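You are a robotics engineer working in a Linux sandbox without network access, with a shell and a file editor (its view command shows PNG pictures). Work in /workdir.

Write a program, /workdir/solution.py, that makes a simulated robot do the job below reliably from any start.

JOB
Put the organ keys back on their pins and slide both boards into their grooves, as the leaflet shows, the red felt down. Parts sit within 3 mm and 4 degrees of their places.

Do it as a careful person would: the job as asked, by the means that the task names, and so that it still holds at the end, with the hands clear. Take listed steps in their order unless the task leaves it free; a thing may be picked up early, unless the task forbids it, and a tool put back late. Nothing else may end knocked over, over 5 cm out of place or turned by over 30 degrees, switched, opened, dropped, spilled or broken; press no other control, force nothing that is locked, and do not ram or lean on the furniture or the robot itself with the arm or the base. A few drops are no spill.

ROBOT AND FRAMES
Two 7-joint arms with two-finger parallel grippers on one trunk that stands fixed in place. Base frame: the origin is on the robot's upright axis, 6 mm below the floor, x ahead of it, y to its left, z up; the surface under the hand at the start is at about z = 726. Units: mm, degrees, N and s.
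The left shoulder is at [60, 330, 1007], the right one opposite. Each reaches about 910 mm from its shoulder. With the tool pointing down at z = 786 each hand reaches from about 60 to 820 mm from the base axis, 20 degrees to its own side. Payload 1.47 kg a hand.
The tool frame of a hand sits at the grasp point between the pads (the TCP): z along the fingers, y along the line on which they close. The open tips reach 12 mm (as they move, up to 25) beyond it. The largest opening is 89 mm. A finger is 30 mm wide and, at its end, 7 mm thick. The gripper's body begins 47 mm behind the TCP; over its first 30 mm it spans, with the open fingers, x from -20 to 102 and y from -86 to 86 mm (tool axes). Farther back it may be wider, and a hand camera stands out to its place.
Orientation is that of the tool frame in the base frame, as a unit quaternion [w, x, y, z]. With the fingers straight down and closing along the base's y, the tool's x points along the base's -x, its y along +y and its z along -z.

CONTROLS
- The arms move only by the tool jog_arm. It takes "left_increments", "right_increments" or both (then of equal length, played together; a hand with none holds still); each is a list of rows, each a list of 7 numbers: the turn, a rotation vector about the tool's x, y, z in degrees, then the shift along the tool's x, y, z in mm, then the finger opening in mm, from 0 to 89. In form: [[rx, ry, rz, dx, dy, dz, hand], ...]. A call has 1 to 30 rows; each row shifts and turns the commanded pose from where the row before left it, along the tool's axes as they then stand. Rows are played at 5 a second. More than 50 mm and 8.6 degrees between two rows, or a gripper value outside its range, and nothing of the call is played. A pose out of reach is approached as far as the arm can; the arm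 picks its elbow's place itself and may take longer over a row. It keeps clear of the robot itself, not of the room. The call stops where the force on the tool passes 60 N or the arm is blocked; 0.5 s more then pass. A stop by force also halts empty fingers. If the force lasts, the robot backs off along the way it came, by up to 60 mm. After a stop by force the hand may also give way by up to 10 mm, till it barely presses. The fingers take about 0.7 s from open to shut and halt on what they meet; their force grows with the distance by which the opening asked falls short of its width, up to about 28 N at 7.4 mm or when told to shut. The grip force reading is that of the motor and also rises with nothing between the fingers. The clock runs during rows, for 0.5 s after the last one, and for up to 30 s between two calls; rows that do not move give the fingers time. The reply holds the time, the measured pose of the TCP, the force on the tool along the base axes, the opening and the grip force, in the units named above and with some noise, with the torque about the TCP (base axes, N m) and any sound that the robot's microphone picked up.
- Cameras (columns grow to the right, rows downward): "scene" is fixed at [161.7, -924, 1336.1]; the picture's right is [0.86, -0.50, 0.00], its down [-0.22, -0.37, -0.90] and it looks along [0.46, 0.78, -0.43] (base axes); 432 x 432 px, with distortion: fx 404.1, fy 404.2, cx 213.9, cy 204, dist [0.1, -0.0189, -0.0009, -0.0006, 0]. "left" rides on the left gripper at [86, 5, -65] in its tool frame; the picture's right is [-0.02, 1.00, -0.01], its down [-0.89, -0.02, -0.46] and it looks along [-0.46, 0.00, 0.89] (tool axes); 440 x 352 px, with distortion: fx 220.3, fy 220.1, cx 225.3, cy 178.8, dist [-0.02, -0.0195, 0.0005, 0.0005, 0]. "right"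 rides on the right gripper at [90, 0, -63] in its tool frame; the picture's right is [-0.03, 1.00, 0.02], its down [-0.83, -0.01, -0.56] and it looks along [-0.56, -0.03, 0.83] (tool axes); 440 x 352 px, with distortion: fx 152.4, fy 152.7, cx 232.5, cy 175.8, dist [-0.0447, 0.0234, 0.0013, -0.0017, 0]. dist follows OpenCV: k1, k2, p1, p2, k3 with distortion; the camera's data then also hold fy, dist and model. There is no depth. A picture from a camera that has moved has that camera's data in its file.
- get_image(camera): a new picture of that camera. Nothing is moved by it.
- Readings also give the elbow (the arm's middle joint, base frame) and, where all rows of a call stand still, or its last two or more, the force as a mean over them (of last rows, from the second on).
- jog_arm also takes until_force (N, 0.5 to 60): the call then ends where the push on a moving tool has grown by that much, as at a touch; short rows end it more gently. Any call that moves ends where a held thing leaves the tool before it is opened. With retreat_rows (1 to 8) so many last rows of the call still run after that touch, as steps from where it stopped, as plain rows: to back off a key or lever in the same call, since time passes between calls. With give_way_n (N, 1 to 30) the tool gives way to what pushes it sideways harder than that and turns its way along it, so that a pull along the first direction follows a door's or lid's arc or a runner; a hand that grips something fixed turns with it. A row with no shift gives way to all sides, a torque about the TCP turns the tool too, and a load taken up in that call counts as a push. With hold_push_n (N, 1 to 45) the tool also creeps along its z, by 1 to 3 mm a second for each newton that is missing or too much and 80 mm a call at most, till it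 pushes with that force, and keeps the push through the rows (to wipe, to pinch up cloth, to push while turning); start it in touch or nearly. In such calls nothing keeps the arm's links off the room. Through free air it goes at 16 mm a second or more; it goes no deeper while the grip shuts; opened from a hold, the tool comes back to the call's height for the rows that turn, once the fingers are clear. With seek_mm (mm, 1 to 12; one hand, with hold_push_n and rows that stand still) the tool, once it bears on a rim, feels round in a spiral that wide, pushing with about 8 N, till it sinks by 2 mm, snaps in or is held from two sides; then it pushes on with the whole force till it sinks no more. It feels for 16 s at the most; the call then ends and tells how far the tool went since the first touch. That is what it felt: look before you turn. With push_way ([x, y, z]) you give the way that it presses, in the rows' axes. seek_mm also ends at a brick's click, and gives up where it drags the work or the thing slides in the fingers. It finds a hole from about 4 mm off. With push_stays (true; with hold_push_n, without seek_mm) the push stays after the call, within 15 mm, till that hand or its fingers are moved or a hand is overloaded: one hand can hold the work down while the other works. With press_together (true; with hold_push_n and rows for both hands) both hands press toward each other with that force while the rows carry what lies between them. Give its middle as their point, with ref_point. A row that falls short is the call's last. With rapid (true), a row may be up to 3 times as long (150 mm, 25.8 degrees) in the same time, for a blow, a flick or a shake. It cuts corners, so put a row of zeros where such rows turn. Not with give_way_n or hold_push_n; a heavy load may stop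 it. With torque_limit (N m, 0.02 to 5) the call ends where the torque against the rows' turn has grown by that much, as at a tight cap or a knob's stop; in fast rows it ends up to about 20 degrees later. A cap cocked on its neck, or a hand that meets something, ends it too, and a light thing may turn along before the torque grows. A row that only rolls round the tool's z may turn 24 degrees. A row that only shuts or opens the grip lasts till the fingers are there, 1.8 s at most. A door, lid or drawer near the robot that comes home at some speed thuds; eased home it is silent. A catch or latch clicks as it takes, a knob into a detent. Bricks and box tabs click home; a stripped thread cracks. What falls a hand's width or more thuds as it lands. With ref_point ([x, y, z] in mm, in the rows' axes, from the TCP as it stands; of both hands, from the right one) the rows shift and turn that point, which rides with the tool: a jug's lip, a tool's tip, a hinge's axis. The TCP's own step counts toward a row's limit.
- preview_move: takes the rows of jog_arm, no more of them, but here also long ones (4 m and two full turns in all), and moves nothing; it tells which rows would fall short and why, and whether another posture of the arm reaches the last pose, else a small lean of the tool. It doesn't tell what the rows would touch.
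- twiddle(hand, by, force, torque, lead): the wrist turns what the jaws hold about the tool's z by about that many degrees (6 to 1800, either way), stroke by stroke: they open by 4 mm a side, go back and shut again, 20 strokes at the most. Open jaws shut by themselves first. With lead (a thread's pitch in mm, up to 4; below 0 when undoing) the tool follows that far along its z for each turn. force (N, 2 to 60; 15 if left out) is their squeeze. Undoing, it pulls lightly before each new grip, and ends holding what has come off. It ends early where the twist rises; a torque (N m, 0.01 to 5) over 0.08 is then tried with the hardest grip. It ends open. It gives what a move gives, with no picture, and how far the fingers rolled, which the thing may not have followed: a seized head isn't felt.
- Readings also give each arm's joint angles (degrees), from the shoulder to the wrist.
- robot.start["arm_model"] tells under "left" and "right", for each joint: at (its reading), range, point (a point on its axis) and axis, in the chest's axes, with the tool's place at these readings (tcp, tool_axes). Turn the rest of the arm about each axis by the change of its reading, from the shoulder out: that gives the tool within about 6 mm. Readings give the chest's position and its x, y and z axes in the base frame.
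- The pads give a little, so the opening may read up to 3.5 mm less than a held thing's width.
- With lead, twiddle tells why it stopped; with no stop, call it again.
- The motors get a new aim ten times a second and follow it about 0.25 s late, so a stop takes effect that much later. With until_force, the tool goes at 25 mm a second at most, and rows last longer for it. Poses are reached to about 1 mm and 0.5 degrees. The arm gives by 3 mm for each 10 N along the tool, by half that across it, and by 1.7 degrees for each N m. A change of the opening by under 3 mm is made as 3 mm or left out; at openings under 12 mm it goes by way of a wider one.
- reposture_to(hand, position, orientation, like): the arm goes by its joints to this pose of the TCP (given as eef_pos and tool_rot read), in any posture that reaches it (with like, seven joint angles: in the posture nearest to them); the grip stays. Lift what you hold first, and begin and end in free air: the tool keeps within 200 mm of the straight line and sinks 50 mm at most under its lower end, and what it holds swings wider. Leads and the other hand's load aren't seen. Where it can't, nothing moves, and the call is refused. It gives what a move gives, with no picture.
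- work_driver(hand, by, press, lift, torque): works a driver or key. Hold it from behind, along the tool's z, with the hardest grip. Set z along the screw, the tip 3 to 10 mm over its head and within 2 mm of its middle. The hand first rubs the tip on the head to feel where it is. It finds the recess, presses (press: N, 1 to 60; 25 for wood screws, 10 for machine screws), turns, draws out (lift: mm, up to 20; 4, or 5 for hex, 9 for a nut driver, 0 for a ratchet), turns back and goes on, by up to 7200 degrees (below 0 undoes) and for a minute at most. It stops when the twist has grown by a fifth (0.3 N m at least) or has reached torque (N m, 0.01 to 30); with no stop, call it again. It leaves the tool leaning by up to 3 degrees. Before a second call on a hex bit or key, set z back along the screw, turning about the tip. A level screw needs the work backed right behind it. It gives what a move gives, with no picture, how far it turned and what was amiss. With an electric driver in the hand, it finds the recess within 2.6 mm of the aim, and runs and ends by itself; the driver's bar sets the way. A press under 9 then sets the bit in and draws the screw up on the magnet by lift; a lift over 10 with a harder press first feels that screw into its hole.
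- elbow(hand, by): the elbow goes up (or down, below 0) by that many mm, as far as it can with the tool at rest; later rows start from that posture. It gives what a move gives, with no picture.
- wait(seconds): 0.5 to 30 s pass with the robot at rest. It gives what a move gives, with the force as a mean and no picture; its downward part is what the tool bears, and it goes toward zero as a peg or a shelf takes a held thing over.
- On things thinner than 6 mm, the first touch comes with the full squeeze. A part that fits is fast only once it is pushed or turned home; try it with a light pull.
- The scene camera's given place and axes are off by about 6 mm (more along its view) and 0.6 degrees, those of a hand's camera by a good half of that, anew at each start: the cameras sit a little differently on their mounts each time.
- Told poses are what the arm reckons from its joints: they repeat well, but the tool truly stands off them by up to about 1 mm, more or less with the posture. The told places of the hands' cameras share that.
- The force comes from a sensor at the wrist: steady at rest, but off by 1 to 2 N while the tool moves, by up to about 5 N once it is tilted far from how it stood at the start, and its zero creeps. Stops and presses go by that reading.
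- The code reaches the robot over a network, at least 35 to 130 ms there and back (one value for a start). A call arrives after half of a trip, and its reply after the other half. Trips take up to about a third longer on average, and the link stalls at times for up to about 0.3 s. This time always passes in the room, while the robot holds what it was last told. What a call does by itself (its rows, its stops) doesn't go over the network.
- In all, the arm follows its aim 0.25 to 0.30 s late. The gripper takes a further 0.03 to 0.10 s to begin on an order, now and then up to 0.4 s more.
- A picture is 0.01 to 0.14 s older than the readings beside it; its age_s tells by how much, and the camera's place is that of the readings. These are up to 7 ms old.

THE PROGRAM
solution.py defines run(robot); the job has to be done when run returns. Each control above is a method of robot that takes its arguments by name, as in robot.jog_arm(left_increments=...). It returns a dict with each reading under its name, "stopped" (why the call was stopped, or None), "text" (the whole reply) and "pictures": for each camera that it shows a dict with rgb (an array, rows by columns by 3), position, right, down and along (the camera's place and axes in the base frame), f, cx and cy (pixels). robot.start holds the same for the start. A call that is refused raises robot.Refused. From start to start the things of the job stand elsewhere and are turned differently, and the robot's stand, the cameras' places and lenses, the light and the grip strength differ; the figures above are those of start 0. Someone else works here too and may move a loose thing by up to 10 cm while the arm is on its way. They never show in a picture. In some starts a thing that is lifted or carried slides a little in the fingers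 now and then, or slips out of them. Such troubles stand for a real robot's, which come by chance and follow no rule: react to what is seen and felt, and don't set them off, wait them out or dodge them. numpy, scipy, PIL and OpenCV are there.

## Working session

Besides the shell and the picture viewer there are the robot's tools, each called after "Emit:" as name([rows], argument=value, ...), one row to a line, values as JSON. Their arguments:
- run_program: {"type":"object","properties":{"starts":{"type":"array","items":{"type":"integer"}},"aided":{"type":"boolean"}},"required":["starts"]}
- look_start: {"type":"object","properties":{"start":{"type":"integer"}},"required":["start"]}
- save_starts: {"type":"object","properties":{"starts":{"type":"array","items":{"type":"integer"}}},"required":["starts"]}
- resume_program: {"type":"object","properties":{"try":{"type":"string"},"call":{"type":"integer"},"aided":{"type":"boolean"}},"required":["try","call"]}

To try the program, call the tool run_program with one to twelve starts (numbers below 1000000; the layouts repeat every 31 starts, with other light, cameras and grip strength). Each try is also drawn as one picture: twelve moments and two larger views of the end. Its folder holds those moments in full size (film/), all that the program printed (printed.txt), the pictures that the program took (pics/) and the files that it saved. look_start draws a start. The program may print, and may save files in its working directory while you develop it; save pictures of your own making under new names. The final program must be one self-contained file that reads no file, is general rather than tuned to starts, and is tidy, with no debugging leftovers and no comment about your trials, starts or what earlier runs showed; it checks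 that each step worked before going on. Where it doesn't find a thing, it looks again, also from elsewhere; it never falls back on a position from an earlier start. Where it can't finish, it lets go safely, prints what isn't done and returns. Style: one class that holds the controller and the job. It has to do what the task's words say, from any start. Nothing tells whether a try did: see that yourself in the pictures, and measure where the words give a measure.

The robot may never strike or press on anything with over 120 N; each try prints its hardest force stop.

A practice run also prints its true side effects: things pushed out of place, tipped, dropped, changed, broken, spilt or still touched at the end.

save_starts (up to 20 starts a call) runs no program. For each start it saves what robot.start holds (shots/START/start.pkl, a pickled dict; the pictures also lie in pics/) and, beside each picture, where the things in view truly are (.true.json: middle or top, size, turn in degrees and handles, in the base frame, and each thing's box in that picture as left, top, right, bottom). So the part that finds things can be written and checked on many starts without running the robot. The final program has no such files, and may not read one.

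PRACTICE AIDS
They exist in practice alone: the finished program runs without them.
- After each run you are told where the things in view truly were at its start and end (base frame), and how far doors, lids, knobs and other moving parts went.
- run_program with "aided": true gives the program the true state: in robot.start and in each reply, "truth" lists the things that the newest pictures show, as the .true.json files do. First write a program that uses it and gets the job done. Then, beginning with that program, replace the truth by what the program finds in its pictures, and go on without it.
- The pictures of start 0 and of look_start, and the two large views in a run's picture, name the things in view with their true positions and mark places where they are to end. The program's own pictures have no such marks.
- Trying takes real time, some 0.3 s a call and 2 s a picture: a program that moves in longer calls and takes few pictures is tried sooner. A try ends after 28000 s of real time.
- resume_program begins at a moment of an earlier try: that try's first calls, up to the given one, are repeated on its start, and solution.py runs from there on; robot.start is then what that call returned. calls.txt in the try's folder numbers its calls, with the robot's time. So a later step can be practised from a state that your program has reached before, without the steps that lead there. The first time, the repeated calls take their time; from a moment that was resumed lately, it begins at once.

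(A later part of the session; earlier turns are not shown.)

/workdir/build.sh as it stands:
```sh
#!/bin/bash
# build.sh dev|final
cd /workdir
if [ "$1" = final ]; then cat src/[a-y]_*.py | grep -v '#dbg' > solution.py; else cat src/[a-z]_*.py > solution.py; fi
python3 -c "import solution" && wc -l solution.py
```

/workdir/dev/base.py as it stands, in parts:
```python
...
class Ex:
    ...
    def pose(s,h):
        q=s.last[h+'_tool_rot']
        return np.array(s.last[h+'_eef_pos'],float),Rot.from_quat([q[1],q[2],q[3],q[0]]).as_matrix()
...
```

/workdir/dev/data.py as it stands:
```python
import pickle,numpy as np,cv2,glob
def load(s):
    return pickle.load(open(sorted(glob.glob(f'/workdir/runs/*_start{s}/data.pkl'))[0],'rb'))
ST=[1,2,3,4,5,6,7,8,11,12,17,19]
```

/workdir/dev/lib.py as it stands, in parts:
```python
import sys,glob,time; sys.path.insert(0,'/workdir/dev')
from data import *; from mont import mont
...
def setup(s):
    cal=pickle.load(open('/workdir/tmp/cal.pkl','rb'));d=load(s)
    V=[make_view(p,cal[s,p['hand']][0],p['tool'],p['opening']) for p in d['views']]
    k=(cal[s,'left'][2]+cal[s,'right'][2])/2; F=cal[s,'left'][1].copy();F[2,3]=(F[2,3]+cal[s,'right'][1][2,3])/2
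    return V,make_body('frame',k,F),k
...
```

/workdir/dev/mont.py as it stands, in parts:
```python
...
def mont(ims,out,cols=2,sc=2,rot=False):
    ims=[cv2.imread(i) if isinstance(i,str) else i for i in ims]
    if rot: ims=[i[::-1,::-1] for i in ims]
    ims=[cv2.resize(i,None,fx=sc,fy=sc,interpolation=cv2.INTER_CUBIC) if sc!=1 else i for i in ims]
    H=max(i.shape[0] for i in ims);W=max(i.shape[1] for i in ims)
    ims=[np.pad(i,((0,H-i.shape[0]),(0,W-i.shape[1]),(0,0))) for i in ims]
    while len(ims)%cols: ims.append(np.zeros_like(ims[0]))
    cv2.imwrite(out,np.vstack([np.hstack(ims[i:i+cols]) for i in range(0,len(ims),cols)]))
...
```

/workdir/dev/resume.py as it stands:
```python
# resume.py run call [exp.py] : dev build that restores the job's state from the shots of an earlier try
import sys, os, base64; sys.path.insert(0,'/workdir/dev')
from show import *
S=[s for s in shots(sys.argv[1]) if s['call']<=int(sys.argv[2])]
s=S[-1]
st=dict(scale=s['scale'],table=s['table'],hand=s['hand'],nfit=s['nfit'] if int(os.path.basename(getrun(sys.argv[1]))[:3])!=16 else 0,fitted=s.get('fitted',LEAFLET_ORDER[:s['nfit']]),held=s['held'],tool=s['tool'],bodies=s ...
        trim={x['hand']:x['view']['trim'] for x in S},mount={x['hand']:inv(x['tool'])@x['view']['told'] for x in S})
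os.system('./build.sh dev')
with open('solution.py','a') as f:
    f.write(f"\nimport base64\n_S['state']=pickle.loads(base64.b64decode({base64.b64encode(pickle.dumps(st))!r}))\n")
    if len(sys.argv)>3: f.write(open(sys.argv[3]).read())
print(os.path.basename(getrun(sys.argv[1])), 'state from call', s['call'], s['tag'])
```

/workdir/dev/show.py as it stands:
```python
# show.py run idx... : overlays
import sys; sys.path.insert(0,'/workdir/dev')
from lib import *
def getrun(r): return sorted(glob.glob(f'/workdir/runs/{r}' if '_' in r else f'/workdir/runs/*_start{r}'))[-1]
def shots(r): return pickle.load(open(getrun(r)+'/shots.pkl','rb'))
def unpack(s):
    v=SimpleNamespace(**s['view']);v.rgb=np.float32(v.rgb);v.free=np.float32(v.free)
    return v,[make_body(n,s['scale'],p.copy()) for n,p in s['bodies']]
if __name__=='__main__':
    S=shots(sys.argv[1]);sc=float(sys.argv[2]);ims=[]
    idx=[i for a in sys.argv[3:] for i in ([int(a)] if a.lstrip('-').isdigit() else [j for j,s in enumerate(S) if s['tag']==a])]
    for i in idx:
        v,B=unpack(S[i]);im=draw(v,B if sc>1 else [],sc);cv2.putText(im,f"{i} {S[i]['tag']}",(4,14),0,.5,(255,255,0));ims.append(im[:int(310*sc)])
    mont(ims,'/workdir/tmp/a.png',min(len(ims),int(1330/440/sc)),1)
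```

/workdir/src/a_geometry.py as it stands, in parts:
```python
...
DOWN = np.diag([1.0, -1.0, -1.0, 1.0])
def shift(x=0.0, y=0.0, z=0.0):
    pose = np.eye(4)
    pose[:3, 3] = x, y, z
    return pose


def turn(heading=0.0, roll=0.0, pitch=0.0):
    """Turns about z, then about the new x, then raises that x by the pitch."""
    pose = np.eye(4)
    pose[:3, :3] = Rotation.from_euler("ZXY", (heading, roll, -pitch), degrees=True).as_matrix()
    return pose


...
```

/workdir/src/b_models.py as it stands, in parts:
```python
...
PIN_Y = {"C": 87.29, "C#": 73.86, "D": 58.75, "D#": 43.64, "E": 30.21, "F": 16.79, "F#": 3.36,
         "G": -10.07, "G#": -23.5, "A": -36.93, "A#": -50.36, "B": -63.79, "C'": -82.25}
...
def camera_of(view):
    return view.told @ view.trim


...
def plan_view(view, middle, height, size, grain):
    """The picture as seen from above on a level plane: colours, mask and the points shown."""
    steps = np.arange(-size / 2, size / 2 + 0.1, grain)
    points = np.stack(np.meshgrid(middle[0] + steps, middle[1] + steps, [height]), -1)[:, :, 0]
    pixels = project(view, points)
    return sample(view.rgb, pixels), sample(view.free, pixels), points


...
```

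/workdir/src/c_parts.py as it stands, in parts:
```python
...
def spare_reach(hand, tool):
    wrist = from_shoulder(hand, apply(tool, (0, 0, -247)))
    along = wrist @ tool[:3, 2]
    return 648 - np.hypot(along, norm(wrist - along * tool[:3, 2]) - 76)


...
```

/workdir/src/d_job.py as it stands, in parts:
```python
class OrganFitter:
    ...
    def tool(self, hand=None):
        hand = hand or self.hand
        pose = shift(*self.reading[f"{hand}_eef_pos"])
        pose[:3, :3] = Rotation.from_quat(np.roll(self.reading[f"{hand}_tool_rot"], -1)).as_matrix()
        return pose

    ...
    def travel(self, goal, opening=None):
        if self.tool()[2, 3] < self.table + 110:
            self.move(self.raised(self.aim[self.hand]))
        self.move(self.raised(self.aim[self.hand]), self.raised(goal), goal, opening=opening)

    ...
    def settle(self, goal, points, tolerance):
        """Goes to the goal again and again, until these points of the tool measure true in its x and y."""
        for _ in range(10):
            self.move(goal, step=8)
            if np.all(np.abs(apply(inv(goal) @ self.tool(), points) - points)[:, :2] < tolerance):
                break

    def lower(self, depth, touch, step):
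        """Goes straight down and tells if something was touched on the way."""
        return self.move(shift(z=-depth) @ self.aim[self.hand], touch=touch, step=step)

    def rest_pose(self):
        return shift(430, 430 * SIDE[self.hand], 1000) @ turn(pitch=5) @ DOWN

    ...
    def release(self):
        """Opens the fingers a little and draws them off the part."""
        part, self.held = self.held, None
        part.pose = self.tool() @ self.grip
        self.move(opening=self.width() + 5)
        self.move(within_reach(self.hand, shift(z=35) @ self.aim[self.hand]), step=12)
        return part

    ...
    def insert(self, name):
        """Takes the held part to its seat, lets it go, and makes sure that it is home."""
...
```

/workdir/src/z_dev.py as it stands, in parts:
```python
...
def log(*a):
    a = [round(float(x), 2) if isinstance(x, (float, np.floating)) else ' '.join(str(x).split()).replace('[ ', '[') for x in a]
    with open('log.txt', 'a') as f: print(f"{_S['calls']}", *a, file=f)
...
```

View /workdir/tmp/a.png

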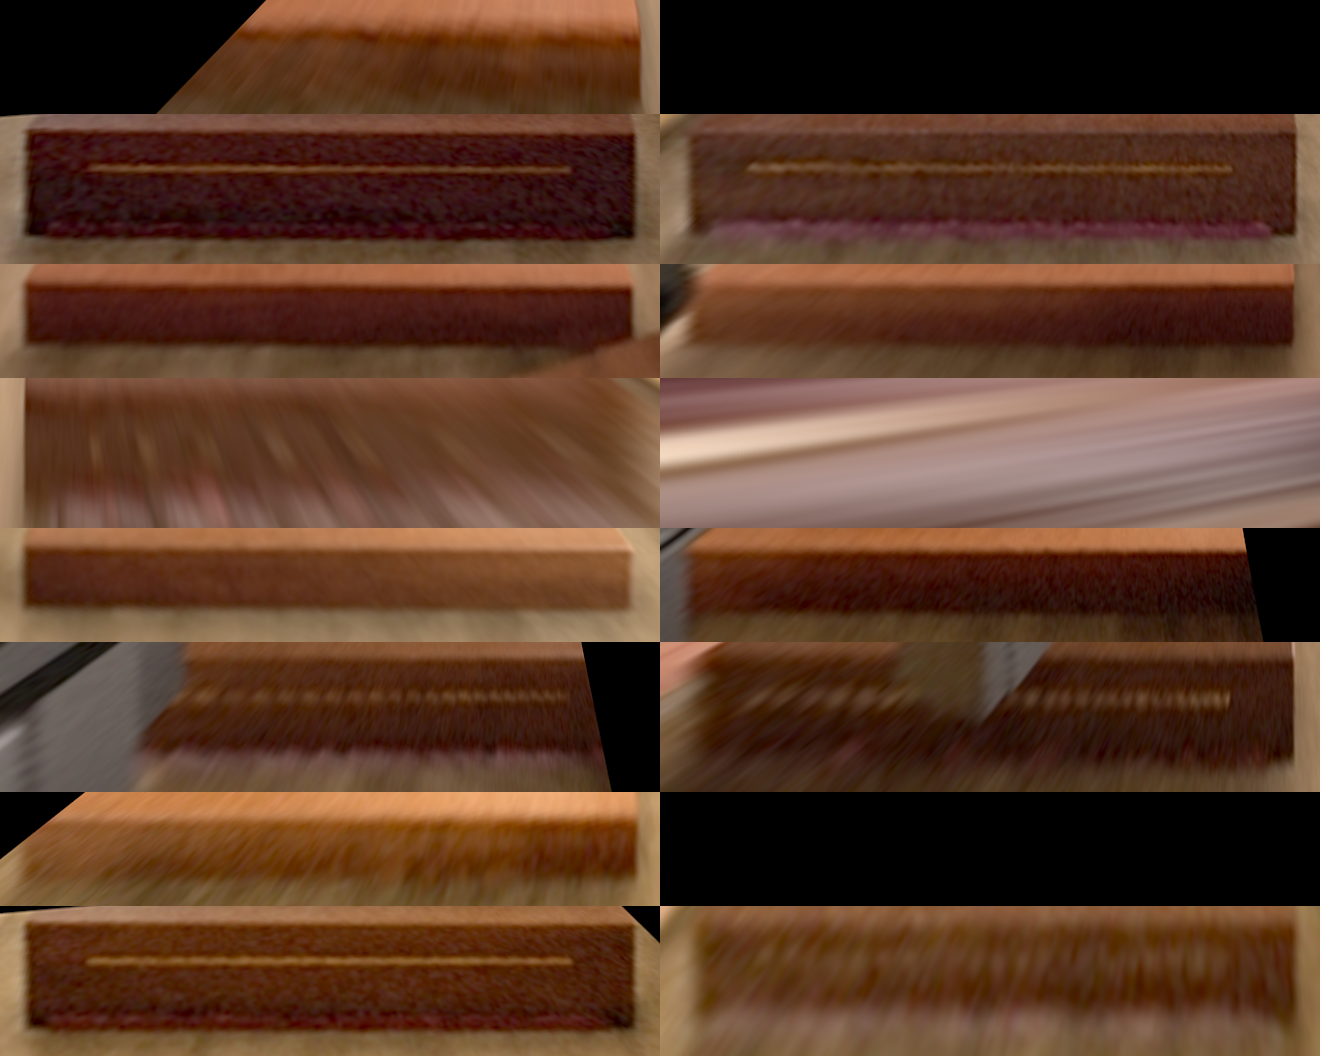

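```bash
cd /workdir && python3 - <<'E'
import json,numpy as np,collections
D=collections.defaultdict(list)
for s in range(21):
    try: T=json.load(open(f'shots/{s}/pics/000_scene.true.json'))['things']
    except Exception: continue
    f=[t for t in T if 'frame' in t['name']]
    if not f: continue
    if s==0: print([t for t in T if 'stop' in t['name']])
    z0=f[0]['foot_top_z'][0]; k=(f[0]['foot_top_z'][1]-z0)/74
    for t in T: D[t['name']].append(((t['foot_top_z'][1]-t['foot_top_z'][0])/k,t['foot_top_z'][0]-z0))
    D['fxy'].append(f[0]['centre'][:2])
for n,v in D.items(): print(n,np.mean(v,0).round(2),np.min(v,0).round(1),np.max(v,0).round(1))
E
cat > tmp/e1.py <<'E'
def exp(job):
    seat=job.seat('C','left'); R=seat[:3,:3]
    job.lower(12,touch=3,step=1.2); job.release()
    for name,roll in (('G#',0),('G#',15),('G#',30),('G#',40),('C',0),('C',30)):
        y=min(PIN_Y[name],77)
        goal=job.frame.pose@shift(86,y,45.4)@turn(-90,roll)@DOWN@shift(0,0,-24)
        job.travel(shift(z=32)@goal,opening=0)
        job.settle(shift(z=32)@goal,[(0,0,24)],1)
        for force in 8,16,28:
            job.lower(job.tool()[2,3]-goal[2,3]+3+force/3,touch=force,step=2.5)
            left=job.tool()[2,3]-goal[2,3]
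            log('pressed',name,roll,force,left,job.tool()[:3,2],np.array(job.reading['left_ft_force'])@R)
            if name!='C' or left<1.5+roll/8: break
    job.travel(job.rest_pose(),opening=89)
E
python3 dev/resume.py 012_start0 230 tmp/e1.py
```

```text
[{'name': 'felted stop board', 'centre': [628.0, -367.0, 750.0], 'size': [205.0, 12.0, 36.0], 'yaw': -172.0, 'tilt': 0, 'foot_top_z': [732.0, 768.0], 'box': [229, 273, 299, 326]}]
key frame [74.  0.] [74.  0.] [74.  0.]
white organ key [18.02  6.  ] [17.4  5. ] [18.5  7. ]
black organ key [28.97  6.  ] [28.3  5. ] [29.6  7. ]
low front board [22.15  6.  ] [21.6  5. ] [22.9  7. ]
felted stop board [36.09  6.  ] [35.5  5. ] [37.  7.]
fxy [655.76 -28.57] [ 601. -140.] [720.  56.]
1014 solution.py
012_start0 state from call 222 aim
```

Emit:
resume_program(try="012_start0", call=230)

```text
start 0: the program ran to its end; ended at 446 s after 6 calls; force stops 0; side effects: none; picture: runs/018_start0/film.png
truly, at the start (base frame, mm): key frame middle [617.0, -38.0, 763.0], turned -101.0 degrees; white organ key middle [686.0, 314.0, 741.0], turned 80.0 degrees; black organ key middle [629.0, -250.0, 747.0], turned 103.0 degrees; white organ key middle [670.0, 222.0, 741.0], turned 80.0 degrees; black organ key middle [620.0, -305.0, 747.0], turned 95.0 degrees; white organ key middle [640.0, -457.0, 741.0], turned 99.0 degrees; white organ key middle [669.0, 129.0, 741.0], turned 73.0 degrees; black organ key middle [633.0, -332.0, 747.0], turned 95.0 degrees; white organ key middle [697.0, 348.0, 741.0], turned 85.0 degrees; black organ key middle [821.0, 218.0, 747.0], turned -10.0 degrees; white organ key middle [661.0, 175.0, 741.0], turned 80.0 degrees; black organ key middle [655.0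, -402.0, 747.0], turned 101.0 degrees; white organ key middle [681.0, 281.0, 741.0], turned -97.0 degrees; white organ key middle [635.0, -502.0, 741.0], turned 99.0 degrees; low front board middle [768.0, -383.0, 743.0], turned 102.0 degrees; felted stop board middle [628.0, -367.0, 750.0], turned -172.0 degrees
truly, at the end (base frame, mm): key frame middle [617.0, -38.0, 763.0], turned -101.0 degrees; white organ key middle [640.0, 41.0, 787.0], turned -101.0 degrees; black organ key middle [665.0, 28.0, 770.0], turned -101.0 degrees; white organ key middle [670.0, 222.0, 741.0], turned 80.0 degrees; black organ key middle [650.0, -41.0, 770.0], turned -102.0 degrees; white organ key middle [640.0, -457.0, 741.0], turned 99.0 degrees; white organ key middle [669.0, 129.0, 741.0], turned 73.0 degrees; black organ key middle [644.0, -67.0, 770.0], turned -102.0 degrees; white organ key middle [697.0, 348.0, 741.0], turned 85.0 degrees; black organ key middle [640.0, -94.0, 770.0], turned -101.0 degrees; white organ key middle [661.0, 175.0, 741.0], turned 80.0 degrees; black organ key middle [658.0, -2.0, 770.0], turned -101.0 degrees; white organ key middle [681.0, 281.0, 741.0], turned -97.0 degrees; white organ key middle [635.0, -502.0, 741.0], turned 99.0 degrees; low front board middle [768.0, -383.0, 743.0], turned 102.0 degrees; felted stop board middle [628.0, -367.0, 750.0], turned -172.0 degrees
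EXC
```

```bash
cd /workdir && W=420 ./L 0 0 999 | cut -c1-420
```

```text
4 Traceback (most recent call last): File "solution.py", line 1011, in run try: exp(job) if 'exp' in globals() else job.work() if 'state' in _S else job.run() ~~~^^^^^ File "solution.py", line 1024, in exp job.travel(shift(z=32)@goal,opening=0) ~~~~~~~~~~^^^^^^^^^^^^^^^^^^^^^^^^^^^^ File "solution.py", line 514, in travel self.move(self.raised(self.aim[self.hand]), self.raised(goal), goal, opening=opening) ~~~~~~~~~^
4 END clock 446.3 real 11.1 cpu 0.47
```

```bash
cd /workdir && grep -a ' mv ' runs/018_start0/log.txt | cut -c1-330; grep -a Trace runs/018_start0/log.txt | tail -c 200; python3 - <<'E'
import sys; sys.path.insert(0,'dev')
from lib import *
F=shift(617,-38,726)@turn(-11)
for r in (0,15,30):
    g=F@shift(86,-23.5,45.4)@turn(-90,r)@DOWN@shift(0,0,-24); print(r,spare_reach('left',shift(z=32)@g),g[:3,2])
E
```

```text
1 mv l [625.9 49.6 811.5 -10.91 -0.14 -1.48] err [0. -0.7 2.1 -0.23 0.18 -0.48] w 11.9 F [0.0, -0.2, 1.0] [0.01, 0.01, -0.06] q [-127 -49 141 79 32 63 -2] stopped in row 10 (left hand): the force on the tool changed by as much as was asked; the commanded pose now lies on the row's line, as far along as the tool got
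2 mv l [625.9 48.9 813.6 -11.02 -0.05 -1.72] err [0. 0.1 -0.1 -0.12 0.09 -0.24] w 16.3 F [-0.2, 0.0, 0.7] [-0.01, -0.04, 0.02] q [-127 -49 141 79 32 63 -2] None
3 mv l [625.9 48.96 848.54 -11.08 -0.01 -1.84] err [-0.2 0.24 0.26 -0.06 0.05 -0.12] w 16.3 F [-0.1, 0.0, 0.3] [0.0, -0.02, 0.02] q [-126 -47 139 78 31 67 -1] None
4 mv l [697.17 -77.41 827.05 -101.16 -0. 0. ] err [-31.77 20.71 26.15 -0.29 0.07 -0.09] w 0.0 F [-0.2, 0.0, 0.6] [0.0, -0.04, 0.03] q [-142 -73 153 20 25 87 -73] None
^^^^^^^^^^^^^^^^^^^^^^^^^^^^^^^^^^^^^^^^^^^^^^^^^^^^^^ File "solution.py", line 504, in move raise RuntimeError(stopped or "the arm fell short of its aim") RuntimeError: the arm fell short of its aim
0 -35.45683772216432 [ 0.  0. -1.]
15 29.128209270657067 [ 0.25 -0.05 -0.97]
30 83.73289272214913 [ 0.49 -0.1  -0.87]
```

```bash
cd /workdir && sed -i "s/for name,roll in .*/for name,roll in (('C',8),('C',25),('D#',6),('D#',15),('D#',25),('D#',35),('D#',45)):/" tmp/e1.py && python3 dev/resume.py 012_start0 230 tmp/e1.py
```

```text
1014 solution.py
012_start0 state from call 222 aim
```

Emit:
resume_program(try="012_start0", call=230)

```text
start 0: the program ran to its end; ended at 455 s after 10 calls; force stops 0; side effects: octave c is still touched; picture: runs/019_start0/film.png
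truly, at the start (base frame, mm): key frame middle [617.0, -38.0, 763.0], turned -101.0 degrees; white organ key middle [686.0, 314.0, 741.0], turned 80.0 degrees; black organ key middle [629.0, -250.0, 747.0], turned 103.0 degrees; white organ key middle [670.0, 222.0, 741.0], turned 80.0 degrees; black organ key middle [620.0, -305.0, 747.0], turned 95.0 degrees; white organ key middle [640.0, -457.0, 741.0], turned 99.0 degrees; white organ key middle [669.0, 129.0, 741.0], turned 73.0 degrees; black organ key middle [633.0, -332.0, 747.0], turned 95.0 degrees; white organ key middle [697.0, 348.0, 741.0], turned 85.0 degrees; black organ key middle [821.0, 218.0, 747.0], turned -10.0 degrees; white organ key middle [661.0, 175.0, 741.0], turned 80.0 degrees; black organ key middle [655.0, -402.0, 747.0], turned 101.0 degrees; white organ key middle [681.0, 281.0, 741.0], turned -97.0 degrees; white organ key middle [635.0, -502.0, 741.0], turned 99.0 degrees; low front board middle [768.0, -383.0, 743.0], turned 102.0 degrees; felted stop board middle [628.0, -367.0, 750.0], turned -172.0 degrees
truly, at the end (base frame, mm): key frame middle [617.0, -38.0, 763.0], turned -101.0 degrees; white organ key middle [641.0, 41.0, 765.0], turned -101.0 degrees; black organ key middle [665.0, 28.0, 770.0], turned -101.0 degrees; white organ key middle [670.0, 222.0, 741.0], turned 80.0 degrees; black organ key middle [650.0, -41.0, 770.0], turned -102.0 degrees; white organ key middle [640.0, -457.0, 741.0], turned 99.0 degrees; white organ key middle [669.0, 129.0, 741.0], turned 73.0 degrees; black organ key middle [644.0, -67.0, 770.0], turned -102.0 degrees; white organ key middle [697.0, 348.0, 741.0], turned 85.0 degrees; black organ key middle [640.0, -94.0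, 770.0], turned -101.0 degrees; white organ key middle [661.0, 175.0, 741.0], turned 80.0 degrees; black organ key middle [658.0, -2.0, 770.0], turned -101.0 degrees; white organ key middle [681.0, 281.0, 741.0], turned -97.0 degrees; white organ key middle [635.0, -502.0, 741.0], turned 99.0 degrees; low front board middle [768.0, -383.0, 743.0], turned 102.0 degrees; felted stop board middle [628.0, -367.0, 750.0], turned -172.0 degrees
EXC
```

```bash
cd /workdir && W=420 ./L 0 0 999 | cut -c1-420
```

```text
6 pressed C 8 8 21.09 [0.14 -0.03 -0.99] [-0.2 -0.04 0.5 ]
7 pressed C 8 16 16.79 [0.14 -0.02 -0.99] [-0.22 0.06 1.3 ]
8 Traceback (most recent call last): File "solution.py", line 1011, in run try: exp(job) if 'exp' in globals() else job.work() if 'state' in _S else job.run() ~~~^^^^^ File "solution.py", line 1027, in exp job.lower(job.tool()[2,3]-goal[2,3]+3+force/3,touch=force,step=2.5) ~~~~~~~~~^^^^^^^^^^^^^^^^^^^^^^^^^^^^^^^^^^^^^^^^^^^^^^^^^^^^^^^^^^ File "solution.py", line 537, in lower return self.move(shift(z=-depth) @ self
8 END clock 454.6 real 25.09 cpu 0.48
```

```bash
cd /workdir && sed -i "s/+3+force\/3/+5+force*.9/" tmp/e1.py && python3 dev/resume.py 012_start0 230 tmp/e1.py
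```

```text
1014 solution.py
012_start0 state from call 222 aim
```

Emit:
resume_program(try="012_start0", call=230)

```text
start 0: the program ran to its end; ended at 510 s after 36 calls; force stops 0; side effects: none; picture: runs/020_start0/film.png
truly, at the start (base frame, mm): key frame middle [617.0, -38.0, 763.0], turned -101.0 degrees; white organ key middle [686.0, 314.0, 741.0], turned 80.0 degrees; black organ key middle [629.0, -250.0, 747.0], turned 103.0 degrees; white organ key middle [670.0, 222.0, 741.0], turned 80.0 degrees; black organ key middle [620.0, -305.0, 747.0], turned 95.0 degrees; white organ key middle [640.0, -457.0, 741.0], turned 99.0 degrees; white organ key middle [669.0, 129.0, 741.0], turned 73.0 degrees; black organ key middle [633.0, -332.0, 747.0], turned 95.0 degrees; white organ key middle [697.0, 348.0, 741.0], turned 85.0 degrees; black organ key middle [821.0, 218.0, 747.0], turned -10.0 degrees; white organ key middle [661.0, 175.0, 741.0], turned 80.0 degrees; black organ key middle [655.0, -402.0, 747.0], turned 101.0 degrees; white organ key middle [681.0, 281.0, 741.0], turned -97.0 degrees; white organ key middle [635.0, -502.0, 741.0], turned 99.0 degrees; low front board middle [768.0, -383.0, 743.0], turned 102.0 degrees; felted stop board middle [628.0, -367.0, 750.0], turned -172.0 degrees
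truly, at the end (base frame, mm): key frame middle [617.0, -38.0, 763.0], turned -101.0 degrees; white organ key middle [641.0, 41.0, 765.0], turned -101.0 degrees; black organ key middle [664.0, 28.0, 770.0], turned -101.0 degrees; white organ key middle [670.0, 222.0, 741.0], turned 80.0 degrees; black organ key middle [650.0, -41.0, 770.0], turned -102.0 degrees; white organ key middle [640.0, -457.0, 741.0], turned 99.0 degrees; white organ key middle [669.0, 129.0, 741.0], turned 73.0 degrees; black organ key middle [644.0, -67.0, 770.0], turned -102.0 degrees; white organ key middle [697.0, 348.0, 741.0], turned 85.0 degrees; black organ key middle [640.0, -94.0, 770.0], turned -101.0 degrees; white organ key middle [661.0, 175.0, 741.0], turned 80.0 degrees; black organ key middle [659.0, -3.0, 770.0], turned -101.0 degrees; white organ key middle [681.0, 281.0, 741.0], turned -97.0 degrees; white organ key middle [635.0, -502.0, 741.0], turned 99.0 degrees; low front board middle [768.0, -383.0, 743.0], turned 102.0 degrees; felted stop board middle [628.0, -367.0, 750.0], turned -172.0 degrees
```

```bash
cd /workdir && W=420 ./L 0 0 999 | cut -c1-420
```

```text
6 pressed C 8 8 21.19 [0.14 -0.03 -0.99] [-0.63 0.08 1.7 ]
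7 pressed C 8 16 17.19 [0.15 -0.02 -0.99] [-0.47 0.31 1.6 ]
8 pressed C 8 28 1.59 [0.14 -0.02 -0.99] [-1.3 -0.66 3.2 ]
12 pressed C 25 8 3.0 [0.41 -0.08 -0.91] [0.22 -0.06 1.3 ]
16 pressed D# 6 8 1.09 [0.11 -0.02 -0.99] [-0.06 -0.22 1.3 ]
20 pressed D# 15 8 1.77 [0.25 -0.05 -0.97] [-0.26 -0.25 1.1 ]
24 pressed D# 25 8 2.6 [0.42 -0.08 -0.9 ] [-0.22 0.06 1 ]
28 pressed D# 35 8 3.49 [0.56 -0.11 -0.82] [-0.12 0.08 1.5 ]
32 pressed D# 45 8 5.58 [0.69 -0.14 -0.71] [-0.63 0.08 1.6 ]
34 END clock 509.7 real 80.79 cpu 0.68
```

```bash
cd /workdir; python3 - <<'E'
import glob,re,numpy as np,json
np.set_printoptions(precision=2,suppress=True,linewidth=200)
for f in sorted(glob.glob('runs/01[126]_*/log.txt')):
    L=[l for l in open(f) if ' held fit ' in l]
    A=np.array([[float(x) for x in re.findall(r'-?\d+\.?\d*',l)] for l in L])
    if not len(A): continue
    big=A[(abs(A[:,3])>1.2)|(abs(A[:,8])>.7)]
    Fr=[float(l.split()[3]) for l in open(f) if ' frame fit ' in l]
    print(f[5:15],len(A),'minsup',A[:,1].min(),'frame',min(Fr),np.median(Fr),[ (int(b[0]),b[3].item(),b[5].item(),b[8].item()) for b in big])
m=[]
for s in range(21):
    T=json.load(open(f'shots/{s}/pics/000_scene.true.json'))['things']
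    r=[]
    for t in T:
        if 'tray' in t['name']:
            a=np.radians(t['yaw']); r.append(int(t['centre'][0]-abs(np.cos(a))*t['size'][0]/2-abs(np.sin(a))*t['size'][1]/2))
    K=[t['centre'][0]-abs(np.cos(np.radians(t['yaw'])))*t['size'][0]/2-abs(np.sin(np.radians(t['yaw'])))*t['size'][1]/2 for t in T if 'frame' not in t['name']]
    m.append((r,int(min(K))))
print(m)
E
python3 - <<'E'
import sys; sys.path.insert(0,'/workdir/dev')
from lib import *
ims=[]
for s in ST:
    V,F,k=setup(s); tot=0;cnt=0
    for v in V:
        c,f,p=plan_view(v,(600,0),F.pose[2,3],1300,3); e=camera_of(v)[:3,3]
        w=cv2.erode(f,np.ones((5,5)))*((e[2]-720)/norm(p-e,axis=2))**8; tot=tot+c*w[...,None]; cnt=cnt+w
    im=np.uint8(tot/(cnt[...,None]+1e-9))[...,::-1].copy()
    for x in (300,400): cv2.line(im,((x+50)//3,0),((x+50)//3,440),(255,0,0),1)
    im=np.ascontiguousarray(im[::-1,70:350][:,::-1].transpose(1,0,2)); cv2.putText(im,str(s),(4,14),0,.5,(255,255,0)); ims.append(im)
mont(ims,'/workdir/tmp/a.png',3,1)
E
```

```text
Traceback (most recent call last):
  File "<stdin>", line 7, in <module>
IndexError: index 8 is out of bounds for axis 1 with size 8
```

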